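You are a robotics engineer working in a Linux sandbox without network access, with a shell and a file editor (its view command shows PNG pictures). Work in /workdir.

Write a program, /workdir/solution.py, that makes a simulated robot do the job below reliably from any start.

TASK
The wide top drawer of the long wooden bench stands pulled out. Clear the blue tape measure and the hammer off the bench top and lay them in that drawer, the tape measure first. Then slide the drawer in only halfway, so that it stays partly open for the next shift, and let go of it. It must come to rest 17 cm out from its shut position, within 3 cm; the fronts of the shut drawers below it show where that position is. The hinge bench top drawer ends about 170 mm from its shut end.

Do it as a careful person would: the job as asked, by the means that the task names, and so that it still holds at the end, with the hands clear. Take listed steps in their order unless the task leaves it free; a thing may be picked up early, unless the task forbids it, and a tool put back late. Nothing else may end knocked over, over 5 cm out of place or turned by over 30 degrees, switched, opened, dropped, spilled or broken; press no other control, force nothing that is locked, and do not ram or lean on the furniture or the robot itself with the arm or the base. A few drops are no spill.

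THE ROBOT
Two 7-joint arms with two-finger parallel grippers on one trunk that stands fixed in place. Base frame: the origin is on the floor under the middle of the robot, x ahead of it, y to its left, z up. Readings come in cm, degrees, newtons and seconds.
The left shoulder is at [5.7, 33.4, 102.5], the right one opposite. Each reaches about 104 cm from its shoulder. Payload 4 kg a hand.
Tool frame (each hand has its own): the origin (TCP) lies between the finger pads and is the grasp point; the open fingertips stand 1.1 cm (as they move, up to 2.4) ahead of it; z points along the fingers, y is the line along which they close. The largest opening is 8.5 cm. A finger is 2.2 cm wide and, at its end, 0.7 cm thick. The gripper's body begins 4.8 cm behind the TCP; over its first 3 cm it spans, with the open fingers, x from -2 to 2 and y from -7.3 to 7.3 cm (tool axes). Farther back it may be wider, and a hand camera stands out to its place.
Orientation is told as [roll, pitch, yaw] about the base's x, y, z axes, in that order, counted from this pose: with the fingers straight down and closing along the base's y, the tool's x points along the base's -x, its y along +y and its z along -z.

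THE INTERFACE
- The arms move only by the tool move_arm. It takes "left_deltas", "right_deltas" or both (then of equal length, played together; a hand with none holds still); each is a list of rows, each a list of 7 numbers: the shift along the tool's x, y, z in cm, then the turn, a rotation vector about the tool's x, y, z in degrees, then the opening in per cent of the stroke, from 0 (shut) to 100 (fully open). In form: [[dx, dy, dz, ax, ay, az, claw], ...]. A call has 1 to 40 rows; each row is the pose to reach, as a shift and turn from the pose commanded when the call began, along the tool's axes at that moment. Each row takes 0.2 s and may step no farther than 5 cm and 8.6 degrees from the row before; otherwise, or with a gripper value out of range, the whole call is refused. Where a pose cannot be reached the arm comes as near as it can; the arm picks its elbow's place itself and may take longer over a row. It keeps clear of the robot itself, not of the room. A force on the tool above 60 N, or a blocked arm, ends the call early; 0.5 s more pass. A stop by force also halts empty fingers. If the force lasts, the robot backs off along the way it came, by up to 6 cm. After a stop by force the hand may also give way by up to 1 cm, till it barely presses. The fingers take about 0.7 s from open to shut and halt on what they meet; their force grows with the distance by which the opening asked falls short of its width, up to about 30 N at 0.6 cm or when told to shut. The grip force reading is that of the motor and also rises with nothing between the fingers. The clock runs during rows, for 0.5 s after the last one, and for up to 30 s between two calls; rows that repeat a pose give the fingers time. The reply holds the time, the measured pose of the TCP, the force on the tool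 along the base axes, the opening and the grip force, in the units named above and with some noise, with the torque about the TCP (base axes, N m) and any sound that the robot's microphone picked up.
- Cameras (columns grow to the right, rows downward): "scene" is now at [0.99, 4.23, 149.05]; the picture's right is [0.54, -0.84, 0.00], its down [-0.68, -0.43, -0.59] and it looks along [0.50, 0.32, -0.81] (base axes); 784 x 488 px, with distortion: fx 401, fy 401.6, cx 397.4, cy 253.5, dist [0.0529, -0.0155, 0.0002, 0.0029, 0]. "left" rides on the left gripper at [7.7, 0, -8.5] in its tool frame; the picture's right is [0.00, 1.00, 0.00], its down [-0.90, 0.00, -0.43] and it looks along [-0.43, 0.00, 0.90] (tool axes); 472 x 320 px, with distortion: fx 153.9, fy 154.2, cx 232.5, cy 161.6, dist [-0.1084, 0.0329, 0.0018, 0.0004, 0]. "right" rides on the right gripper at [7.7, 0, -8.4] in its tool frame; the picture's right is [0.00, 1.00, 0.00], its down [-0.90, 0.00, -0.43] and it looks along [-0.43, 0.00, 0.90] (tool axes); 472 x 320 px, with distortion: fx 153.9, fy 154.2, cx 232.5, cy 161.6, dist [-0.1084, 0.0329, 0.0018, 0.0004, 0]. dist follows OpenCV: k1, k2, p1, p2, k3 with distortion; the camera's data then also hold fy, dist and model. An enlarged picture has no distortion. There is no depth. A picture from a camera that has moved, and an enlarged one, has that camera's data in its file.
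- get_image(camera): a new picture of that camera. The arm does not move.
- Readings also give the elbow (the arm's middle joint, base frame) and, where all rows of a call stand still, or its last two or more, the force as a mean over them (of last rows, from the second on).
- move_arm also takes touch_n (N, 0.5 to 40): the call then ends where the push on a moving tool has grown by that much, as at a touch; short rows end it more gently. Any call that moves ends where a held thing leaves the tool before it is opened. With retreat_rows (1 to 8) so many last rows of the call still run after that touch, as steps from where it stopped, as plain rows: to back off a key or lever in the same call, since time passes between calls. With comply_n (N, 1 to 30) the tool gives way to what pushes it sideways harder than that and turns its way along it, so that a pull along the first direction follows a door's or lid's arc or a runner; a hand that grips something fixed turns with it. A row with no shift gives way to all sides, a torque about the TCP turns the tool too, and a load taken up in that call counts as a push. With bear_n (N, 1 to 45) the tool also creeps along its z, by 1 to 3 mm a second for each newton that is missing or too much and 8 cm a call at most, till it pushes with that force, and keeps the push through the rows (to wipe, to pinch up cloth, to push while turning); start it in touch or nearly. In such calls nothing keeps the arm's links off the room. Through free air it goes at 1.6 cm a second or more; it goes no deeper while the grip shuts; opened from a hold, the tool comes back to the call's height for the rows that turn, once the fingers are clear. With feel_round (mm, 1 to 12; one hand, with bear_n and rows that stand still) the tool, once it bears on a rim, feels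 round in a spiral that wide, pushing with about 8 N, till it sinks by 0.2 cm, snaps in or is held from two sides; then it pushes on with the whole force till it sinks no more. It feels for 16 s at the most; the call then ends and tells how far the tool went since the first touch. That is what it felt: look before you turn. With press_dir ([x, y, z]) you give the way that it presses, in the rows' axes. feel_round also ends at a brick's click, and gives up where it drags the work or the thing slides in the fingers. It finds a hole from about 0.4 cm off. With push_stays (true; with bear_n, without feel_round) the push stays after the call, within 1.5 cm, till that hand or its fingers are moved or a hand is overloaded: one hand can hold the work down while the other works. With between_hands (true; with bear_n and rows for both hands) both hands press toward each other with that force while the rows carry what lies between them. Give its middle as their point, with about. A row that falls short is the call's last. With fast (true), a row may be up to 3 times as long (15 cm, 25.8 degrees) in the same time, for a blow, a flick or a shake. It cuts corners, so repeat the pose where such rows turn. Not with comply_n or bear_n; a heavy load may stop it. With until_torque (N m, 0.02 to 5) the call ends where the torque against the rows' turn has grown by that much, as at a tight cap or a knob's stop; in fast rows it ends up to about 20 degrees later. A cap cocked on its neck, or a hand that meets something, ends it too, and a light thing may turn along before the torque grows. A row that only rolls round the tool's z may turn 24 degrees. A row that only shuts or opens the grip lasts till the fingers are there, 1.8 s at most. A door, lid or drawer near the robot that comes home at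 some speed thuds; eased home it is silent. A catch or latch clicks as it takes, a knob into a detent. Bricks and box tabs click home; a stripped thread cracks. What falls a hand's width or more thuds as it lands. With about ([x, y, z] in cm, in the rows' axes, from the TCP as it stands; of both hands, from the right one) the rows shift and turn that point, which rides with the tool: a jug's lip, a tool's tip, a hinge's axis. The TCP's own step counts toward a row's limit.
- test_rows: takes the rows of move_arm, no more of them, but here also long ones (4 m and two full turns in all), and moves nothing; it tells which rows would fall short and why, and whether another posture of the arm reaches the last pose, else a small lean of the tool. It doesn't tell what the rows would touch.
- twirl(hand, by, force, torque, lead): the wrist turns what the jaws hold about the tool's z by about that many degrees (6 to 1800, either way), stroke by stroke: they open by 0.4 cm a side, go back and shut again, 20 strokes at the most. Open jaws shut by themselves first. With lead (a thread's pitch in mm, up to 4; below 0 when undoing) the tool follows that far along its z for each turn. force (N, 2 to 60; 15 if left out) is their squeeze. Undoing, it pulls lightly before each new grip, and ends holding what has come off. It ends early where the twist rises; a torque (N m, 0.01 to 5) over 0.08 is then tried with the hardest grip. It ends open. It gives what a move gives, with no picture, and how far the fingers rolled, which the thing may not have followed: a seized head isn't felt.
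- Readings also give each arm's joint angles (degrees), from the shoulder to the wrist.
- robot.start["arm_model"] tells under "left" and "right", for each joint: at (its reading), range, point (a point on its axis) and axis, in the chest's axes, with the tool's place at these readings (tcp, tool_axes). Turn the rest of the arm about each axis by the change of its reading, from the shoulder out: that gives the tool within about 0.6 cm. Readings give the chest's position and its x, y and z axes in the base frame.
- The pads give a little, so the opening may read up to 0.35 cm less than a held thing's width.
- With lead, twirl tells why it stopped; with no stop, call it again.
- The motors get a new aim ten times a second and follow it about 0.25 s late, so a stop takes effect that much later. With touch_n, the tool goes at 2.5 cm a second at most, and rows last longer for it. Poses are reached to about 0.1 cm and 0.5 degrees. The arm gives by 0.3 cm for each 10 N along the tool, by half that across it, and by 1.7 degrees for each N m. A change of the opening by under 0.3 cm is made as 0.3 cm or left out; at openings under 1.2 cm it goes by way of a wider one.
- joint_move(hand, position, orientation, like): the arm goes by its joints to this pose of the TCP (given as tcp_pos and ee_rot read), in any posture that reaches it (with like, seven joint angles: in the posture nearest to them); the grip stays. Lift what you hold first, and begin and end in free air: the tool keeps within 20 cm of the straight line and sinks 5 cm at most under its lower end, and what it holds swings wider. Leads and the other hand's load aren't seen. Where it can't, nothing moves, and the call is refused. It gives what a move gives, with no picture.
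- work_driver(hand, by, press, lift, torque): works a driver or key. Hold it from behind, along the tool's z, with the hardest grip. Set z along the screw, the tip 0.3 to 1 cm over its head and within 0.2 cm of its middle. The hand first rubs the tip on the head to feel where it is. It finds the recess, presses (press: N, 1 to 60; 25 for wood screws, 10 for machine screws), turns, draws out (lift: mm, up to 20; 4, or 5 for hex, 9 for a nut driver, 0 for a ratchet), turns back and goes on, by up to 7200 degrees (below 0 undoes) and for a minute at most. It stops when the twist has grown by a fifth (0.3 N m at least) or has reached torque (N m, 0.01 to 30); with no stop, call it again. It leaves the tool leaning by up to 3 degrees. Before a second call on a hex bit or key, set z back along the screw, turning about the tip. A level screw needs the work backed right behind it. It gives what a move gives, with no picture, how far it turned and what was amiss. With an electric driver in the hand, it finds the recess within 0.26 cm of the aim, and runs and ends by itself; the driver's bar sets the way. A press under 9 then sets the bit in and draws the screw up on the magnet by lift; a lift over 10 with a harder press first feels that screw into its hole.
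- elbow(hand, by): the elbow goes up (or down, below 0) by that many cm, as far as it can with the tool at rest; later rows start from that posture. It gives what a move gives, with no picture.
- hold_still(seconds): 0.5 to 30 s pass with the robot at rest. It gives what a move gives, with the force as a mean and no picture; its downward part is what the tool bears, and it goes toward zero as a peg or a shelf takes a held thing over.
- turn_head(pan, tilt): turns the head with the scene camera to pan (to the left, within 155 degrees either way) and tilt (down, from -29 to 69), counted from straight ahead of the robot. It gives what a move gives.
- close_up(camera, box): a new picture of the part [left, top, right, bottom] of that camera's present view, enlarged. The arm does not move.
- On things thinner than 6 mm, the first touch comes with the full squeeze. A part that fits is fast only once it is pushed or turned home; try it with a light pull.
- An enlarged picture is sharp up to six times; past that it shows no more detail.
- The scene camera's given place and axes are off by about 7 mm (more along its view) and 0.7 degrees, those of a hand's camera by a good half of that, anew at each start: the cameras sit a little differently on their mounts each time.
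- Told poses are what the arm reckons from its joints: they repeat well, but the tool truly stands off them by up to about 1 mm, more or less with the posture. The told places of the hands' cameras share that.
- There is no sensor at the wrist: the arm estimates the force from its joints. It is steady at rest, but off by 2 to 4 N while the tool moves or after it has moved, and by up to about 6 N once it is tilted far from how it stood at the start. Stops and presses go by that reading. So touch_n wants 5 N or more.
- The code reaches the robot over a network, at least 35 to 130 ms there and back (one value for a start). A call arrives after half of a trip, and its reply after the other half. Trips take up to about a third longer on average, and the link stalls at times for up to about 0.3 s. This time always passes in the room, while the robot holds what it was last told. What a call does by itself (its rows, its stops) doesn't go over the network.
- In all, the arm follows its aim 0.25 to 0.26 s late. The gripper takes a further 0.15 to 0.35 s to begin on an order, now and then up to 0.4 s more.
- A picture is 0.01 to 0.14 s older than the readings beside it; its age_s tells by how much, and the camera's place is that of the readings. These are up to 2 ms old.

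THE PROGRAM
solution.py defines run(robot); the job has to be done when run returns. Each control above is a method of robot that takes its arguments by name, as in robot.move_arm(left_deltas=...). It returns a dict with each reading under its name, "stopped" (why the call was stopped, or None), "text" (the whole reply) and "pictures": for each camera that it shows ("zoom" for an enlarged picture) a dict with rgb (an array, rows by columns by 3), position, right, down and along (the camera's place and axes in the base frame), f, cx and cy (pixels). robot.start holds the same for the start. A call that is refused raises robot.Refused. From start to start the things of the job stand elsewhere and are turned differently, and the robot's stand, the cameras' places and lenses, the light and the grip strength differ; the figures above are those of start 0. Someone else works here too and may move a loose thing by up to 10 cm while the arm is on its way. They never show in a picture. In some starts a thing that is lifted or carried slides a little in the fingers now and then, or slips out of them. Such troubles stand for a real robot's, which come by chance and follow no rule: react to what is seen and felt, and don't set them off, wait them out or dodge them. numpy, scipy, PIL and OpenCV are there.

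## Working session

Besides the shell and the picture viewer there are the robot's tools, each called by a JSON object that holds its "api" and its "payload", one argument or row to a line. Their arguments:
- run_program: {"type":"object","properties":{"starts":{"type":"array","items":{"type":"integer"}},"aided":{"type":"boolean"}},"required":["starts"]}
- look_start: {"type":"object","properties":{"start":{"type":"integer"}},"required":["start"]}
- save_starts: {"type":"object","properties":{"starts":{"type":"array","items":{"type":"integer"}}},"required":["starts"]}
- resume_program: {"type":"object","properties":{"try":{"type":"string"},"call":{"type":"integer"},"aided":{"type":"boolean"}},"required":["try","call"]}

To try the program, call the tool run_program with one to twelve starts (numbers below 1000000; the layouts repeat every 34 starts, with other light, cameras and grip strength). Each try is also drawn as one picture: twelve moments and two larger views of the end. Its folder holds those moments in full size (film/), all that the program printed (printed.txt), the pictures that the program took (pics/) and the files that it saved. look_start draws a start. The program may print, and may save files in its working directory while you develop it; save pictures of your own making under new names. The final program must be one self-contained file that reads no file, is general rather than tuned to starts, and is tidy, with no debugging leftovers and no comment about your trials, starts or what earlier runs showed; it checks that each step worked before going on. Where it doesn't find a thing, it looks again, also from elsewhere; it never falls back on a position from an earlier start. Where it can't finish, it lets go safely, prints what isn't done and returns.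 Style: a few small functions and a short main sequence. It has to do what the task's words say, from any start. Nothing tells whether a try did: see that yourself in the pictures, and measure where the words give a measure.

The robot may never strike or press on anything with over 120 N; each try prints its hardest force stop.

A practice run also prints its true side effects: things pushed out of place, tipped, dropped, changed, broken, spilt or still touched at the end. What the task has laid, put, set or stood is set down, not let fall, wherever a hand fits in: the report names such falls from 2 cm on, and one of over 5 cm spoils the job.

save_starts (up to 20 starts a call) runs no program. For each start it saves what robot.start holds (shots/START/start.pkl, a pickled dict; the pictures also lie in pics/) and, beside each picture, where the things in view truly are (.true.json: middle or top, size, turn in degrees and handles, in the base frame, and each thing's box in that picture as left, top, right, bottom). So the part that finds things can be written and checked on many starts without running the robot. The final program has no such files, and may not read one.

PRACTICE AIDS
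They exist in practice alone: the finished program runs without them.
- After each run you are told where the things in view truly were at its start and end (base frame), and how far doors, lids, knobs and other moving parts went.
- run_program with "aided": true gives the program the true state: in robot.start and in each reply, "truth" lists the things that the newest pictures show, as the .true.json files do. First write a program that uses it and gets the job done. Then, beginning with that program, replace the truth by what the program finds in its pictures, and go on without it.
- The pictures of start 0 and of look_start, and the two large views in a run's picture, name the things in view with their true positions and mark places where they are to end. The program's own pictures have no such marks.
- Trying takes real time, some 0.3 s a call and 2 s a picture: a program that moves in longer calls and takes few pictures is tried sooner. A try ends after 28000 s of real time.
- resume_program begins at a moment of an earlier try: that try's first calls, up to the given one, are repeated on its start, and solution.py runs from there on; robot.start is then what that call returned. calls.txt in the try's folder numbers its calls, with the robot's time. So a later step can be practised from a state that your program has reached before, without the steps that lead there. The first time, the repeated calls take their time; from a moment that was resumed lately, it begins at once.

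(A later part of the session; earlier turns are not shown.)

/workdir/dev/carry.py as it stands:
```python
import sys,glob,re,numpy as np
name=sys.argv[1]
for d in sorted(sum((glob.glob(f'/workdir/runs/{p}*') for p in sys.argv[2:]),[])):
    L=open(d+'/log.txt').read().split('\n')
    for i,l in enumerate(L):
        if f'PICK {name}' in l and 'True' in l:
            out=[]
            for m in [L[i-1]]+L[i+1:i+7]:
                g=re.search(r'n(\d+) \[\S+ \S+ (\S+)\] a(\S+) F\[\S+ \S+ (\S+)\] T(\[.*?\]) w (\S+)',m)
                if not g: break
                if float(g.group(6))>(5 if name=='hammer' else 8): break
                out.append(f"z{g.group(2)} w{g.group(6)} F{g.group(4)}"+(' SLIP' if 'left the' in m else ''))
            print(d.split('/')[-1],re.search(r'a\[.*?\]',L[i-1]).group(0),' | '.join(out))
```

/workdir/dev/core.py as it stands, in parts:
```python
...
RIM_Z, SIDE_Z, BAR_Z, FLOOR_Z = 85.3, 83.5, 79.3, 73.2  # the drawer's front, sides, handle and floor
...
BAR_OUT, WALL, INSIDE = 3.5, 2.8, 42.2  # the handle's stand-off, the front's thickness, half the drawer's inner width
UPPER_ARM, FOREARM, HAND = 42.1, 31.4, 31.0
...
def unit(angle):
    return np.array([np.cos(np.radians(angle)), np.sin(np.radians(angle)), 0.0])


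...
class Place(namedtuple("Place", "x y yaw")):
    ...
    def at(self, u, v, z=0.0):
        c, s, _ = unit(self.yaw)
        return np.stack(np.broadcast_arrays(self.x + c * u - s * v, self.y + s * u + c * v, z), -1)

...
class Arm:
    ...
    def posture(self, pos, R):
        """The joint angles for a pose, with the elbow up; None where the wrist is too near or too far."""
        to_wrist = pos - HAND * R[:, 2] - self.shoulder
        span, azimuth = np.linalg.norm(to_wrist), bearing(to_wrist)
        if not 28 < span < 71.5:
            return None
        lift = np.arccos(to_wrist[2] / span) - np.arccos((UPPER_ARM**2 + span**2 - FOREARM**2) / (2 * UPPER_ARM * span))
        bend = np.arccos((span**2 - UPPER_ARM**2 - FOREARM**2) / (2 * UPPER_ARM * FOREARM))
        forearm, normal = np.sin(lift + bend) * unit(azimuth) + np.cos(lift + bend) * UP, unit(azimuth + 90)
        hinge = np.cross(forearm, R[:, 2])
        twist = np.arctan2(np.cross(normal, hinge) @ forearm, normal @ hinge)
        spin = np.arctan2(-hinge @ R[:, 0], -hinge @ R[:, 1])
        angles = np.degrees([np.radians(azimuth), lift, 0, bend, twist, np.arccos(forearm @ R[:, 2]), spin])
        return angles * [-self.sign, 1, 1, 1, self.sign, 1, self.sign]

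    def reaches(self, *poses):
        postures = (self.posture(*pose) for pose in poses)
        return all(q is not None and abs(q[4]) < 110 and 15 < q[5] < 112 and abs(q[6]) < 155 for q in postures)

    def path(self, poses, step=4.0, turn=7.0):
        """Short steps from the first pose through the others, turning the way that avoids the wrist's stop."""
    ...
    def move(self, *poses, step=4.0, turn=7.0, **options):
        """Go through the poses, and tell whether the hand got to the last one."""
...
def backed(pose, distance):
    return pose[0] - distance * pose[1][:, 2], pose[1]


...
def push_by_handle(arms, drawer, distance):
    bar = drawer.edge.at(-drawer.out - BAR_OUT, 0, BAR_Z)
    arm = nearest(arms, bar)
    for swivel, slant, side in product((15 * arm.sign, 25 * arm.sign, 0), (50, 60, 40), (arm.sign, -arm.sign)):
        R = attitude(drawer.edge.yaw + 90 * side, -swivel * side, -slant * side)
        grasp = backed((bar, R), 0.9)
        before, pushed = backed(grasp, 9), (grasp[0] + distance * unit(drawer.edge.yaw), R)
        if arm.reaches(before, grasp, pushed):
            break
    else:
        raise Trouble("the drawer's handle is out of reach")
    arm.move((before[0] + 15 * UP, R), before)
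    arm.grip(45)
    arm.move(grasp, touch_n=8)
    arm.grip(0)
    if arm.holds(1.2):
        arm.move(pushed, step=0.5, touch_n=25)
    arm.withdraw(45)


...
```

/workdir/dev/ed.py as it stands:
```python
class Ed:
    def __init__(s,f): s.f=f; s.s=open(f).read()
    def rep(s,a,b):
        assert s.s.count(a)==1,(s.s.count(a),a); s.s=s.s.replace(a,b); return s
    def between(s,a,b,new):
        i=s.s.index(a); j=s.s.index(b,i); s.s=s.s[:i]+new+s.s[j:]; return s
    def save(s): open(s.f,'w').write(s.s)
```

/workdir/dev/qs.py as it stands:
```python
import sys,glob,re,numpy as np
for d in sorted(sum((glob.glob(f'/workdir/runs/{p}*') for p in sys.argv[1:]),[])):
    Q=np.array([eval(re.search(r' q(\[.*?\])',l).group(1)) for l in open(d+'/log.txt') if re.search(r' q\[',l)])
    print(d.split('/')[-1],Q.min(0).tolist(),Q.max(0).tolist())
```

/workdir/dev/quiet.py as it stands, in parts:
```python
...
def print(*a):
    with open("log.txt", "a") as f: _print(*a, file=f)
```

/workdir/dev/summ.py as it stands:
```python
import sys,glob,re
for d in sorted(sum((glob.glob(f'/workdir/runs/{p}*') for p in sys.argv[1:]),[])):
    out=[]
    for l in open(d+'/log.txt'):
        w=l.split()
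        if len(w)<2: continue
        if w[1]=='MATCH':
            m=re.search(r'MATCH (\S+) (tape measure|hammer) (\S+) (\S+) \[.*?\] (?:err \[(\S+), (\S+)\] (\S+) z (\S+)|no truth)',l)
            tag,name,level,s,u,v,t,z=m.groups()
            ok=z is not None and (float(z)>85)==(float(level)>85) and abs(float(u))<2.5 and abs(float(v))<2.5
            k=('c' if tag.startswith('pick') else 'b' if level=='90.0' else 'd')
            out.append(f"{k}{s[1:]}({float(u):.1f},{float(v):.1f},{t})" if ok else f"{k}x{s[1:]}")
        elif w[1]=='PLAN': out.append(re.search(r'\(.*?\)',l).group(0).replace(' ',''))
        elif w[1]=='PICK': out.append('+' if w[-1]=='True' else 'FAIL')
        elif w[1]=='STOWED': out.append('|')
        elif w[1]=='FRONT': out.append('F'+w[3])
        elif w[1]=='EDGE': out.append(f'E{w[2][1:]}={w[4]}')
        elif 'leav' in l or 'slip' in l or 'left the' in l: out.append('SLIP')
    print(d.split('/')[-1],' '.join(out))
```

{"api": "run_program", "payload": {
  "starts": [22,9,1,3,10,27],
  "aided": true
}}

```text
start 22: the program ran to its end; ended at 214 s after 79 calls; force stops 0; side effects: none; picture: runs/035_start22/film.png
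truly, at the start (base frame, cm): tape measure middle [64.8, 46.6, 91.7], turned -120.0 degrees; hinge bench top drawer inside top [57.5, 62.0, 73.2], turned -90.0 degrees; hammer middle [70.7, 29.3, 91.5], turned -12.0 degrees; hinge bench top drawer middle [51.3, 62.0, 75.7], slid to 33.0 (shut 0.0, open 42.9); steel cup hinge middle [69.9, 10.0, 90.8], turned 153.0 degrees; steel butt hinge middle [75.0, -5.0, 90.4], turned 47.0 degrees; steel cup hinge middle [70.1, -15.9, 90.8], turned 46.0 degrees
truly, at the end (base frame, cm): tape measure middle [58.9, 33.8, 74.9], turned -120.0 degrees; hammer middle [62.5, 70.4, 74.8], turned -75.0 degrees; hinge bench top drawer middle [67.6, 62.0, 75.7], slid to 16.73 (shut 0.0, open 42.9); steel butt hinge middle [70.0, 65.0, 90.4], turned 177.0 degrees; steel cup hinge middle [77.0, 70.1, 90.8], turned 91.0 degrees
truly, parts that move: hinge bench top drawer slides from 0 (shut) to 429 (open) mm: 330 at the start, 167.3 to 330 on the way, 167.3 at the end; hinge bench third drawer slides from 0 (shut) to 429 (open) mm: 0 at the start, 0 to 0 on the way, 0 at the end

start 9: the program ran to its end; ended at 144 s after 46 calls; force stops 0; side effects: none; picture: runs/035_start9/film.png
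truly, at the start (base frame, cm): tape measure middle [71.7, -12.9, 91.7], turned -165.0 degrees; hinge bench top drawer inside top [77.4, 3.2, 73.2], turned -135.0 degrees; hammer middle [58.6, -32.5, 91.5], turned -44.0 degrees; hinge bench top drawer middle [73.0, 7.6, 75.7], slid to 33.0 (shut 0.0, open 42.9); steel cup hinge middle [49.4, -42.3, 90.8], turned 108.0 degrees; steel butt hinge middle [42.4, -56.6, 90.4], turned 2.0 degrees
truly, at the end (base frame, cm): tape measure middle [57.7, -21.8, 74.9], turned -164.0 degrees; hammer middle [76.2, -5.5, 74.8], turned -134.0 degrees; hinge bench top drawer middle [84.3, -3.6, 75.7], slid to 17.14 (shut 0.0, open 42.9); steel cup hinge middle [31.3, -60.8, 90.8], turned 1.0 degrees; steel butt hinge middle [42.4, -56.6, 90.4], turned 2.0 degrees; steel butt hinge middle [88.4, -3.5, 90.4], turned 132.0 degrees; steel cup hinge middle [49.4, -42.3, 90.8], turned 108.0 degrees; steel cup hinge middle [97.0, -4.8, 90.8], turned 46.0 degrees; steel cup hinge middle [48.0, -72.0, 90.8], turned 141.0 degrees
truly, parts that move: hinge bench top drawer slides from 0 (shut) to 429 (open) mm: 330 at the start, 171.4 to 330 on the way, 171.4 at the end; hinge bench third drawer slides from 0 (shut) to 429 (open) mm: 0 at the start, 0 to 0 on the way, 0 at the end

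start 1: the program ran to its end; ended at 130 s after 43 calls; force stops 0; side effects: none; picture: runs/035_start1/film.png
truly, at the start (base frame, cm): tape measure middle [59.8, 51.6, 91.7], turned -120.0 degrees; hinge bench top drawer inside top [52.5, 67.0, 73.2], turned -90.0 degrees; hammer middle [74.5, 41.5, 91.6], turned 90.0 degrees; hinge bench top drawer middle [46.3, 67.0, 75.7], slid to 33.0 (shut 0.0, open 42.9); steel cup hinge middle [64.9, 15.0, 90.8], turned 153.0 degrees; steel butt hinge middle [65.0, 70.0, 90.4], turned 177.0 degrees; steel cup hinge middle [65.1, -10.9, 90.8], turned 46.0 degrees; steel butt hinge middle [70.0, 0.0, 90.4], turned 47.0 degrees
truly, at the end (base frame, cm): tape measure middle [56.5, 37.8, 74.9], turned -119.0 degrees; hammer middle [55.5, 62.4, 74.8], turned -104.0 degrees; hinge bench top drawer middle [62.4, 67.0, 75.7], slid to 16.96 (shut 0.0, open 42.9); steel butt hinge middle [65.0, 70.0, 90.4], turned 177.0 degrees; steel cup hinge middle [72.0, 75.1, 90.8], turned 91.0 degrees
truly, parts that move: hinge bench top drawer slides from 0 (shut) to 429 (open) mm: 330 at the start, 169.6 to 330 on the way, 169.6 at the end; hinge bench third drawer slides from 0 (shut) to 429 (open) mm: 0 at the start, 0 to 0 on the way, 0 at the end

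start 3: the program ran to its end; ended at 134 s after 49 calls; force stops 0; side effects: none; picture: runs/035_start3/film.png
truly, at the start (base frame, cm): tape measure middle [54.8, 56.6, 91.7], turned -120.0 degrees; hinge bench top drawer inside top [47.5, 72.0, 73.2], turned -90.0 degrees; hammer middle [67.6, 54.9, 91.6], turned -88.0 degrees; hinge bench top drawer middle [41.3, 72.0, 75.7], slid to 33.0 (shut 0.0, open 42.9); steel cup hinge middle [60.1, -5.9, 90.8], turned 46.0 degrees; steel cup hinge middle [59.9, 20.0, 90.8], turned 153.0 degrees; steel butt hinge middle [65.0, 5.0, 90.4], turned 47.0 degrees; steel cup hinge middle [79.8, -2.0, 90.8], turned -174.0 degrees
truly, at the end (base frame, cm): tape measure middle [50.5, 51.8, 74.9], turned -120.0 degrees; hammer middle [51.6, 92.7, 74.8], turned -75.0 degrees; hinge bench top drawer middle [57.2, 72.0, 75.7], slid to 17.17 (shut 0.0, open 42.9); steel butt hinge middle [60.0, 75.0, 90.4], turned 177.0 degrees; steel cup hinge middle [67.0, 80.1, 90.8], turned 91.0 degrees
truly, parts that move: hinge bench top drawer slides from 0 (shut) to 429 (open) mm: 330 at the start, 171.7 to 330 on the way, 171.7 at the end; hinge bench third drawer slides from 0 (shut) to 429 (open) mm: 0 at the start, 0 to 0 on the way, 0 at the end; first drawer slide inner rail slides from 0 (shut) to 280 (open) mm: 0 at the start, 0 to 0 on the way, 0 at the end

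start 10: the program ran to its end; ended at 153 s after 59 calls; force stops 0; side effects: none; picture: runs/035_start10/film.png
truly, at the start (base frame, cm): tape measure middle [64.8, 51.6, 91.7], turned -120.0 degrees; hinge bench top drawer inside top [57.5, 67.0, 73.2], turned -90.0 degrees; hammer middle [78.8, 40.4, 91.6], turned -91.0 degrees; hinge bench top drawer middle [51.3, 67.0, 75.7], slid to 33.0 (shut 0.0, open 42.9); steel cup hinge middle [69.9, 15.1, 90.8], turned 153.0 degrees; steel cup hinge middle [70.1, -10.9, 90.8], turned 46.0 degrees; steel butt hinge middle [75.0, 0.0, 90.4], turned 47.0 degrees
truly, at the end (base frame, cm): tape measure middle [59.1, 35.2, 74.9], turned -120.0 degrees; hammer middle [68.1, 64.1, 74.8], turned -91.0 degrees; hinge bench top drawer middle [67.5, 67.0, 75.7], slid to 16.83 (shut 0.0, open 42.9); steel butt hinge middle [70.0, 70.0, 90.4], turned 177.0 degrees; steel cup hinge middle [77.0, 75.2, 90.8], turned 91.0 degrees
truly, parts that move: hinge bench top drawer slides from 0 (shut) to 429 (open) mm: 330 at the start, 168.3 to 330.3 on the way, 168.3 at the end; hinge bench third drawer slides from 0 (shut) to 429 (open) mm: 0 at the start, 0 to 0 on the way, 0 at the end

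start 27: the program ran to its end; ended at 124 s after 43 calls; force stops 0; side effects: none; picture: runs/035_start27/film.png
truly, at the start (base frame, cm): tape measure middle [59.8, 51.6, 91.7], turned -120.0 degrees; hinge bench top drawer inside top [52.5, 67.0, 73.2], turned -90.0 degrees; hammer middle [64.8, 32.8, 91.5], turned 8.0 degrees; hinge bench top drawer middle [46.3, 67.0, 75.7], slid to 33.0 (shut 0.0, open 42.9); steel cup hinge middle [64.9, 15.0, 90.8], turned 153.0 degrees; steel cup hinge middle [65.1, -10.9, 90.8], turned 46.0 degrees; steel butt hinge middle [70.0, 0.0, 90.4], turned 47.0 degrees; steel butt hinge middle [65.0, 70.0, 90.4], turned 177.0 degrees
truly, at the end (base frame, cm): tape measure middle [56.1, 38.5, 74.9], turned -120.0 degrees; hammer middle [54.9, 70.5, 74.8], turned -61.0 degrees; hinge bench top drawer middle [62.2, 67.0, 75.7], slid to 17.13 (shut 0.0, open 42.9); steel butt hinge middle [65.0, 70.0, 90.4], turned 177.0 degrees; steel cup hinge middle [72.0, 75.1, 90.8], turned 91.0 degrees
truly, parts that move: hinge bench top drawer slides from 0 (shut) to 429 (open) mm: 330 at the start, 171.3 to 330 on the way, 171.3 at the end; hinge bench third drawer slides from 0 (shut) to 429 (open) mm: 0 at the start, 0 to 0 on the way, 0 at the end
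```

```bash
cd /workdir/dev; python summ.py 035; python carry.py hammer 035; python qs.py 035; grep -A14 "STOWED hammer" ../runs/035_start22/log.txt | cut -c1-200; grep -A14 "STOWED hammer" ../runs/035_start9/log.txt | cut -c1-200
```

```text
035_start1 F3.25 F1.67 E.69=32.5 b.88(-0.3,0.3,-2) dx.07 (0,0,0) c.81(0.3,-0.2,-2) + bx.02 d.75(-0.2,0.3,-2) | b.23(-0.5,-0.3,-4) dx.01 (180,0,15) c.20(0.3,0.2,-4) + bx.00 d.20(0.1,0.2,-4) | F1.86 E.69=33.0 F2.13 E.60=17.0
035_start10 F2.88 F1.99 E.66=33.2 b.83(-0.2,0.3,-2) dx.09 (0,0,0) cx.15 FAIL b.82(-0.2,0.2,-2) dx.00 (180,5,0) c.81(-0.2,0.2,-2) + bx.00 d.77(-0.4,0.2,-2) | b.51(-0.2,0.1,2) dx.04 (0,0,15) c.19(-0.1,-0.2,2) + SLIP b.51(0.2,0.2,2) dx.06 (0,0,15) c.15(-0.2,-0.3,2) + SLIP bx.05 d.15(-0.2,0.6,0) bx.00 d.45(-0.0,0.6,-1) | F1.47 E.63=32.8 F2.13 E.61=16.8
035_start22 F3.52 F2.10 E.71=33.2 b.83(-0.2,0.5,-2) dx.08 (0,0,0) c.24(-0.5,-0.7,-4) FAIL b.83(-0.2,0.2,-0) dx.00 (0,0,0) c.78(0.4,0.0,-0) + SLIP b.83(-0.2,0.3,-2) dx.01 (0,0,0) c.78(0.4,0.1,-2) + SLIP b.83(-0.1,0.3,-0) dx.01 (0,0,0) c.79(0.5,0.0,-0) + bx.02 d.73(-0.1,0.4,-2) | b.47(0.5,-0.3,-2) dx.03 (0,15,0) c.05(-0.3,-0.2,-2) + b.41(0.2,-0.3,-3) dx.02 (0,0,15) c.15(-0.2,-0.0,-3) + bx.00 d.40(0.5,0.1,-1) | F1.54 E.65=32.8 F2.05 E.59=17.0
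035_start27 F2.74 F1.80 E.59=33.2 b.87(-0.1,0.0,-0) dx.09 (0,0,0) c.81(-0.1,-0.1,-0) + bx.03 d.74(-0.2,0.1,-2) | b.40(-0.3,0.4,2) dx.01 (0,10,15) c.14(0.3,0.2,2) + bx.00 d.40(0.2,-0.2,0) | F1.47 E.59=33.0 F2.06 E.56=17.0
035_start3 F2.37 F0.98 E.56=34.2 F3.39 F1.37 E.66=34.0 b.88(-0.1,0.0,-2) dx.07 (0,0,0) c.83(0.1,-0.2,-2) + bx.01 d.71(-0.1,-0.1,-2) | b.28(-0.1,-0.1,-0) dx.01 (0,0,15) c.36(0.1,-0.3,-0) + bx.00 d.33(0.5,0.1,-3) | F1.43 E.63=33.0 F2.06 E.51=17.0
035_start9 F3.76 F1.85 E.60=32.8 b.87(0.0,0.1,-2) dx.09 (180,10,0) c.84(-0.3,0.1,-2) + bx.00 d.78(-0.3,-0.1,-2) | b.33(-0.1,-0.3,-2) dx.02 (180,0,-15) c.22(-0.3,0.2,-2) + SLIP bx.06 d.21(0.1,-0.5,-2) | F1.67 E.59=32.8 F2.11 E.46=16.8
035_start1 a[-94,0,15] z92.8 w2.45 F4.9 | z100.7 w2.45 F-3.5 | z80.0 w2.45 F-2.9 | z76.0 w2.45 F-1.2
035_start10 a[-90,-0,15] z92.9 w2.44 F2.1 | z100.6 w0.0 F0.0 SLIP
035_start10 a[-91,-0,15] z92.8 w2.44 F-0.8 | z87.6 w0.0 F-0.9 SLIP
035_start22 a[-14,15,0] z92.6 w2.4 F-0.3 | z93.0 w2.4 F-1.0
035_start22 a[-16,0,15] z92.8 w2.43 F1.4 | z89.6 w2.43 F-5.1 | z79.9 w2.43 F-6.6 | z76.4 w2.43 F-3.3
035_start27 a[9,10,15] z93.0 w2.43 F0.4 | z84.0 w2.49 F-3.5 | z80.2 w2.49 F-3.4 | z76.2 w2.43 F-1.2
035_start3 a[-88,0,15] z92.9 w2.44 F1.1 | z91.3 w2.44 F-5.5 | z80.0 w2.44 F-5.7 | z76.3 w2.44 F-2.8
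035_start9 a[134,-0,-15] z92.9 w2.44 F2.8 | z89.5 w2.44 F-1.5 | z80.0 w0.0 F1.7 SLIP
035_start1 [-86, -7, -21, 39, -78, 18, -49] [-6, 56, 38, 125, 16, 104, 134]
035_start10 [-95, -7, -23, 36, -73, 17, -60] [12, 53, 14, 124, 13, 97, 135]
035_start22 [-105, -7, -37, 39, -74, 16, -5] [11, 55, 7, 122, 25, 96, 129]
035_start27 [-117, -6, -43, 47, -55, 14, -20] [7, 54, 14, 125, 20, 93, 133]
035_start3 [-108, -7, -23, 71, -57, 17, 4] [-23, 55, 11, 126, 13, 93, 151]
035_start9 [-67, -7, -92, 37, -65, 24, -88] [30, 67, 4, 114, 68, 106, 104]
 176.8 STOWED hammer
 181.5    l n4 [45.2, 61.4, 110.0] a[-0,15,-0] F[0.8, 1.3, 0.1] T[-0.15, 0.06, 0.07] w 8.52 q[-58, 17, -22, 80, -3, 73, 38] 
 181.5 FRONT 1 1.54 err [0.6, -0.2] 0.0 now 32.97
 181.5 EDGE 0.65 opening 32.8
 187.4    l n20 [18.2, 64.6, 85.4] a[89,-14,-50] F[0.3, 1.3, -0.1] T[0.11, 0.08, -0.08] w 8.52 q[-105, 43, 0, 114, -44, 67, 57] 
 189.4    l n4 [18.2, 64.6, 85.4] a[89,-14,-50] F[0.3, 1.4, 0.0] T[0.1, 0.1, -0.09] w 3.84 q[-105, 43, 0, 114, -44, 67, 57] 
 193.7    l n3 [24.9, 62.0, 79.9] a[90,-15,-50] F[-0.9, 2.4, -0.8] T[0.06, 0.06, -0.17] w 3.84 q[-101, 49, -6, 121, -55, 52, 64] 
 195.7    l n4 [24.8, 62.0, 79.6] a[91,-16,-50] F[-3.9, 1.3, -2.2] T[-0.33, -0.02, -0.05] w 0.96 q[-101, 50, -6, 121, -55, 52, 63] 
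 202.8    l n32 [40.8, 62.0, 79.6] a[91,-15,-50] F[-1.7, 5.2, -16.0] T[-0.48, 0.18, 0.02] w 0.99 q[-84, 52, -16, 118, -73, 41, 59] 
 205.5    l n4 [40.9, 62.0, 79.6] a[92,-16,-50] F[0.0, 2.2, -1.0] T[-0.02, 0.09, -0.19] w 3.81 q[-84, 52, -16, 118, -74, 41, 59] 
 207.5    l n6 [34.8, 63.7, 100.7] a[89,-14,-50] F[0.2, 3.3, -1.7] T[-0.04, -0.01, -0.45] w 3.84 q[-88, 23, -8, 110, -52, 69, 27] 
 210.2    l n4 [34.8, 63.7, 100.6] a[89,-14,-50] F[0.3, 3.3, -1.3] T[-0.04, 0.08, -0.4] w 8.49 q[-88, 23, -8, 110, -52, 69, 27] 
 214.1    l n16 [45.1, 61.6, 110.0] a[-0,15,-0] F[0.2, 1.2, -1.1] T[-0.13, -0.01, 0.06] w 8.49 q[-56, 16, -18, 80, -5, 73, 40] 
 214.1 FRONT 1 2.05 err [0.2, -0.7] 0.5 now 16.73
 214.1 EDGE 0.59 opening 17.0
 104.0 STOWED hammer
 109.4    r n13 [28.0, -48.1, 115.3] a[-30,0,0] F[-0.5, 0.6, 1.8] T[0.04, -0.13, 0.02] w 8.51 q[-67, -7, -27, 92, -3, 93, 10] 
 113.6    l n14 [68.4, 12.6, 110.2] a[-45,15,0] F[0.9, -1.4, -0.7] T[0.1, -0.02, 0.15] w 8.51 q[8, 43, -22, 37, 9, 88, 23] 
 113.6 FRONT 1 1.67 err [0.4, -0.2] 0.0 now 32.99
 113.6 EDGE 0.59 opening 32.8
 118.7    l n20 [51.1, 32.9, 85.3] a[45,-16,-50] F[-0.1, -0.9, -0.7] T[-0.24, -0.18, 0.18] w 8.51 q[-50, 46, -26, 113, -53, 43, 38] 
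 121.4    l n4 [51.2, 32.9, 85.3] a[45,-15,-50] F[0.8, -0.2, -2.3] T[-0.27, -0.14, 0.17] w 3.85 q[-50, 47, -26, 113, -53, 43, 38] 
 125.5    l n3 [54.1, 26.4, 79.8] a[45,-15,-50] F[0.8, -0.6, -2.1] T[-0.16, -0.2, 0.04] w 3.85 q[-45, 57, -33, 114, -62, 28, 47] 
 127.4    l n4 [54.0, 26.5, 79.8] a[46,-16,-50] F[-2.5, -3.0, -1.5] T[-0.06, 0.02, 0.67] w 0.99 q[-45, 57, -33, 114, -63, 28, 46] 
 134.4    l n32 [65.2, 15.3, 79.8] a[46,-15,-50] F[-2.3, 0.4, -2.2] T[-0.26, 0.12, 0.74] w 0.99 q[-25, 60, -32, 97, -65, 24, 32] 
 136.3    l n4 [65.2, 15.3, 80.0] a[44,-14,-50] F[-0.9, -0.6, -1.9] T[-0.17, -0.23, 0.3] w 3.85 q[-24, 60, -32, 97, -64, 25, 32] 
 138.1    l n6 [62.4, 21.0, 100.0] a[44,-14,-50] F[0.4, -0.7, -0.9] T[-0.02, -0.24, 0.06] w 3.85 q[-28, 34, -24, 95, -51, 49, 6] 
 140.1    l n4 [62.4, 20.9, 100.0] a[44,-14,-50] F[-0.6, 0.3, -2.9] T[-0.39, -0.17, 0.17] w 8.47 q[-28, 34, -24, 95, -51, 49, 6] 
 144.0    l n16 [68.5, 12.4, 110.1] a[-45,15,0] F[-1.2, 1.4, -1.3] T[-0.39, -0.38, 0.19] w 8.47 q[10, 42, -14, 38, 3, 87, 26] 
 144.0 FRONT 1 2.11 err [0.3, 0.5] 0.0 now 17.14
```

View /workdir/runs/035_start22/film.png

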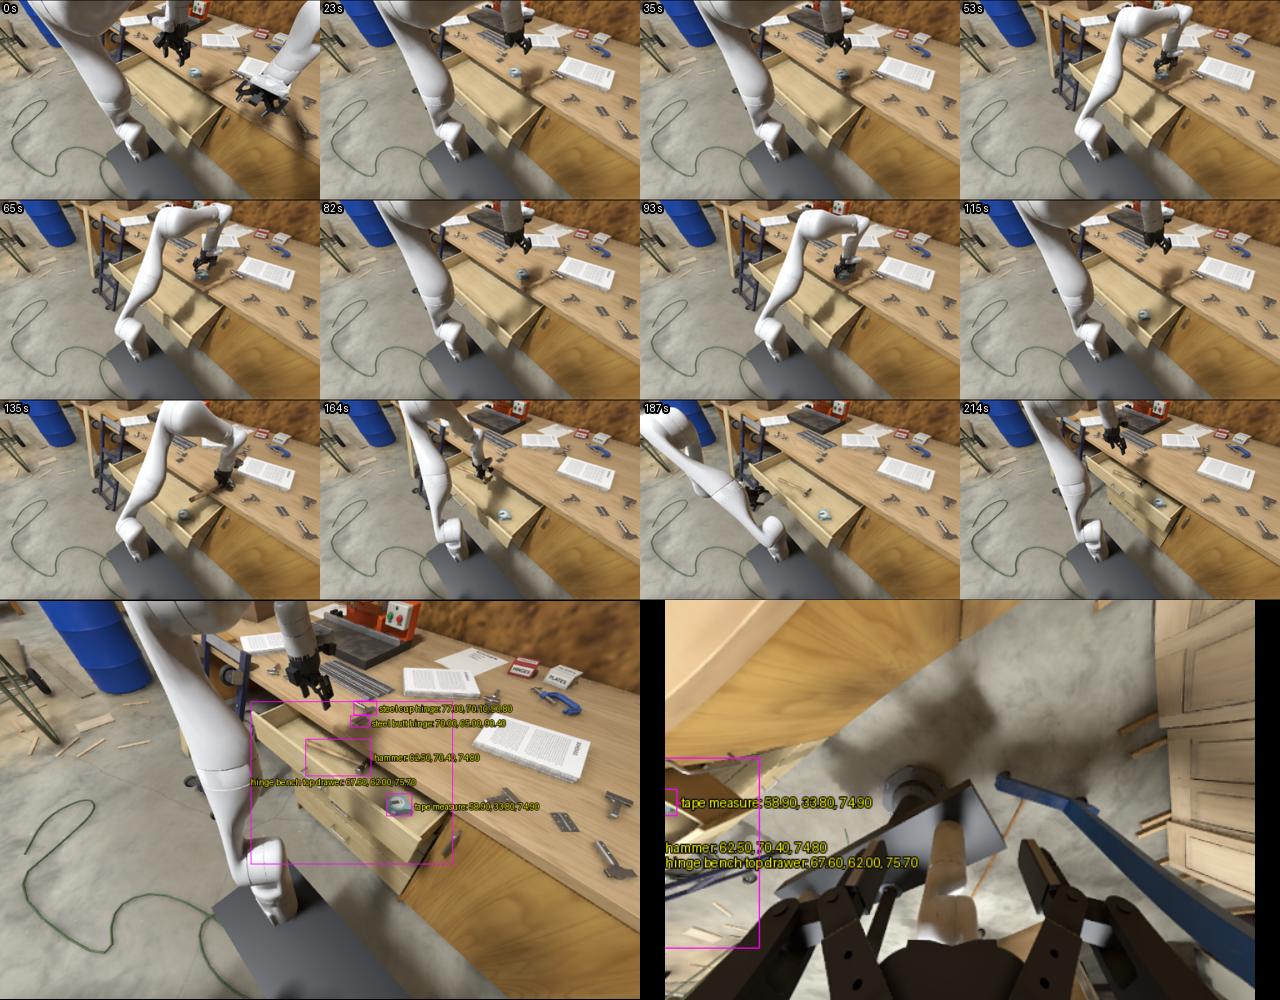

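```bash
cd /workdir/dev; head -14 ../runs/035_start3/log.txt | cut -c1-200; grep -n "FRONT" ../runs/03[45]*/log.txt | awk '{print $1,$4,$5,$6,$7,$8,$9,$10}' | grep " 3 "; cat v_rec.py
```

```text
   9.2    l n0 [28.0, 48.0, 115.0] a[30,-0,0] F[1.2, -1.4, 0.4] T[0.32, 0.03, 0.0] w 8.53 q[-33, -6, 2, 93, 0, 93, 4] 
  16.5    r n0 [28.0, -48.0, 115.0] a[-30,0,0] F[1.8, -2.7, -0.9] T[0.66, 0.34, 0.13] w 8.53 q[-31, -7, 3, 94, 0, 93, 4] 
  16.5 FRONT 3 2.37 err [7.3, 0.0] 0.0 now 33.0
  19.8    l n7 [40.7, 72.0, 109.9] a[-0,15,0] F[0.2, -1.1, -0.6] T[0.22, -0.15, -0.14] w 8.53 q[-49, 22, 11, 71, -17, 80, 61] 
  19.8 FRONT 1 0.98 err [-1.4, -0.3] 0.0 now 33.0
  19.8 EDGE 0.56 opening 34.2
  21.4 FRONT 6 3.39 err [1.9, 0.9] -2.0 now 33.0
  23.8    l n2 [35.2, 72.3, 110.1] a[-2,15,0] F[1.7, -0.1, 0.3] T[0.05, 0.14, -0.02] w 8.53 q[-54, 19, 11, 76, -18, 80, 69] 
  23.8 FRONT 1 1.37 err [-1.1, 0.0] -0.5 now 33.0
  23.8 EDGE 0.66 opening 34.0
  26.8    l n6 [44.5, 52.0, 115.1] a[-1,30,-0] F[-1.0, -0.6, -0.2] T[0.04, -0.24, 0.04] w 8.53 q[-39, -2, 1, 97, -22, 63, 47] 
  26.8 MATCH seek tape measure 90.0 0.88 [54.9, 56.7, 238.0] err [-0.14, 0.03] -2 z 91.7 cal [0.75, 0.1, 0.5, 1.1]
  26.8 MATCH seek tape measure 73.2 0.07 [51.7, 60.2, 233.5] err [-1.59, -4.49] -6 z 91.7 cal [0.75, 0.1, 0.5, 1.1]
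  26.8 PLAN left (0, 0, 0) [-15.0, -20.0] -120
../runs/034_start0/log.txt:3: 3 3.31 err [-0.5, -0.4] 0.0 now
../runs/034_start14/log.txt:3: 3 4.30 err [-0.0, -0.8] 0.0 now
../runs/034_start22/log.txt:3: 3 3.52 err [-0.0, -1.7] 0.0 now
../runs/034_start26/log.txt:3: 3 3.59 err [0.4, 0.5] 0.0 now
../runs/034_start4/log.txt:3: 3 3.37 err [-0.0, -0.8] 0.0 now
../runs/034_start5/log.txt:3: 3 3.85 err [-0.0, -0.8] 0.0 now
../runs/034_start6/log.txt:3: 3 4.68 err [-0.0, -0.8] 0.0 now
../runs/034_start7/log.txt:3: 3 2.89 err [-0.0, -0.8] 0.0 now
../runs/035_start1/log.txt:3: 3 3.25 err [0.5, -0.4] 0.0 now
../runs/035_start10/log.txt:3: 3 2.88 err [-0.0, -0.4] 0.0 now
../runs/035_start22/log.txt:3: 3 3.52 err [-0.0, -1.7] 0.0 now
../runs/035_start27/log.txt:3: 3 2.74 err [-0.4, -0.4] 0.0 now
../runs/035_start3/log.txt:3: 3 2.37 err [7.3, 0.0] 0.0 now
../runs/035_start9/log.txt:3: 3 3.76 err [-0.1, -0.7] 1.0 now
import sys,pickle,numpy as np,cv2
from PIL import Image
def mont(ims,cols,w=520):
    ims=[cv2.resize(i,(w,int(w*0.68)),interpolation=cv2.INTER_AREA) for i in ims]
    while len(ims)%cols: ims.append(np.zeros_like(ims[0]))
    return np.vstack([np.hstack(ims[i:i+cols]) for i in range(0,len(ims),cols)])
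if __name__=='__main__':
    ims=[]
    for a in sys.argv[1:]:
        run,ks=a.split(':')
        R=pickle.load(open(f'/workdir/runs/{run}/rec2.pkl','rb'))
        for k in ks.split(','):
            r=R[int(k)]; im=np.ascontiguousarray(r['pic']['rgb']).copy()
            im=cv2.resize(im,(520,353),interpolation=cv2.INTER_AREA)
            cv2.putText(im,f"{run} {k} {r['tag']} {r['t']}",(3,14),0,0.45,(0,255,0),1); ims.append(im)
    Image.fromarray(mont(ims,min(3,len(ims)))).save('a.png')
```

```bash
cd /workdir/dev; python - <<'E'
from ed import Ed
Ed('core.py').rep("""        before, pushed = backed(grasp, 9), (grasp[0] + distance * unit(drawer.edge.yaw), R)
        if arm.reaches(before, grasp, pushed):
""","""        before = backed(grasp, 9)
        if arm.reaches(before, grasp, (grasp[0] + push, R)):
""").rep("""    bar = drawer.edge.at(-drawer.out - BAR_OUT, 0, BAR_Z)
""","""    bar, push = drawer.edge.at(-drawer.out - BAR_OUT, 0, BAR_Z), distance * unit(drawer.edge.yaw)
""").rep("arm.move(pushed, step=0.5, touch_n=25)","arm.move((arm.pos + push, arm.R), step=0.5, touch_n=25)").rep(
"""        lift = np.arccos(to_wrist[2] / span) - np.arccos((UPPER_ARM**2 + span**2 - FOREARM**2) / (2 * UPPER_ARM * span))
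        bend = np.arccos((span**2 - UPPER_ARM**2 - FOREARM**2) / (2 * UPPER_ARM * FOREARM))
""","""        bend = np.arccos((span**2 - UPPER_ARM**2 - FOREARM**2) / (2 * UPPER_ARM * FOREARM))
        lift = np.arccos(to_wrist[2] / span) - np.arcsin(FOREARM * np.sin(bend) / span)
""").save()
E
awk 'length>120{print FILENAME":"FNR": "length": "$0}' core.py; python - <<'E'
import numpy as np
U,F=42.1,31.4
for span in (28,35,50,71.4):
    bend=np.arccos((span**2-U**2-F**2)/(2*U*F)); print(np.arccos((U**2+span**2-F**2)/(2*U*span)),np.arcsin(F*np.sin(bend)/span))
E
```

```text
0.8417987395049641 0.8417987395049642
0.8195617482575367 0.8195617482575366
0.6751240066906005 0.6751240066906005
0.2062928626121336 0.206292862612133
```

```bash
cd /workdir/dev; cp core.py ../solution.py; python -c "import sys; sys.path.insert(0,'..'); import solution"; rm -rf ../__pycache__
```

```text
(no output)
```

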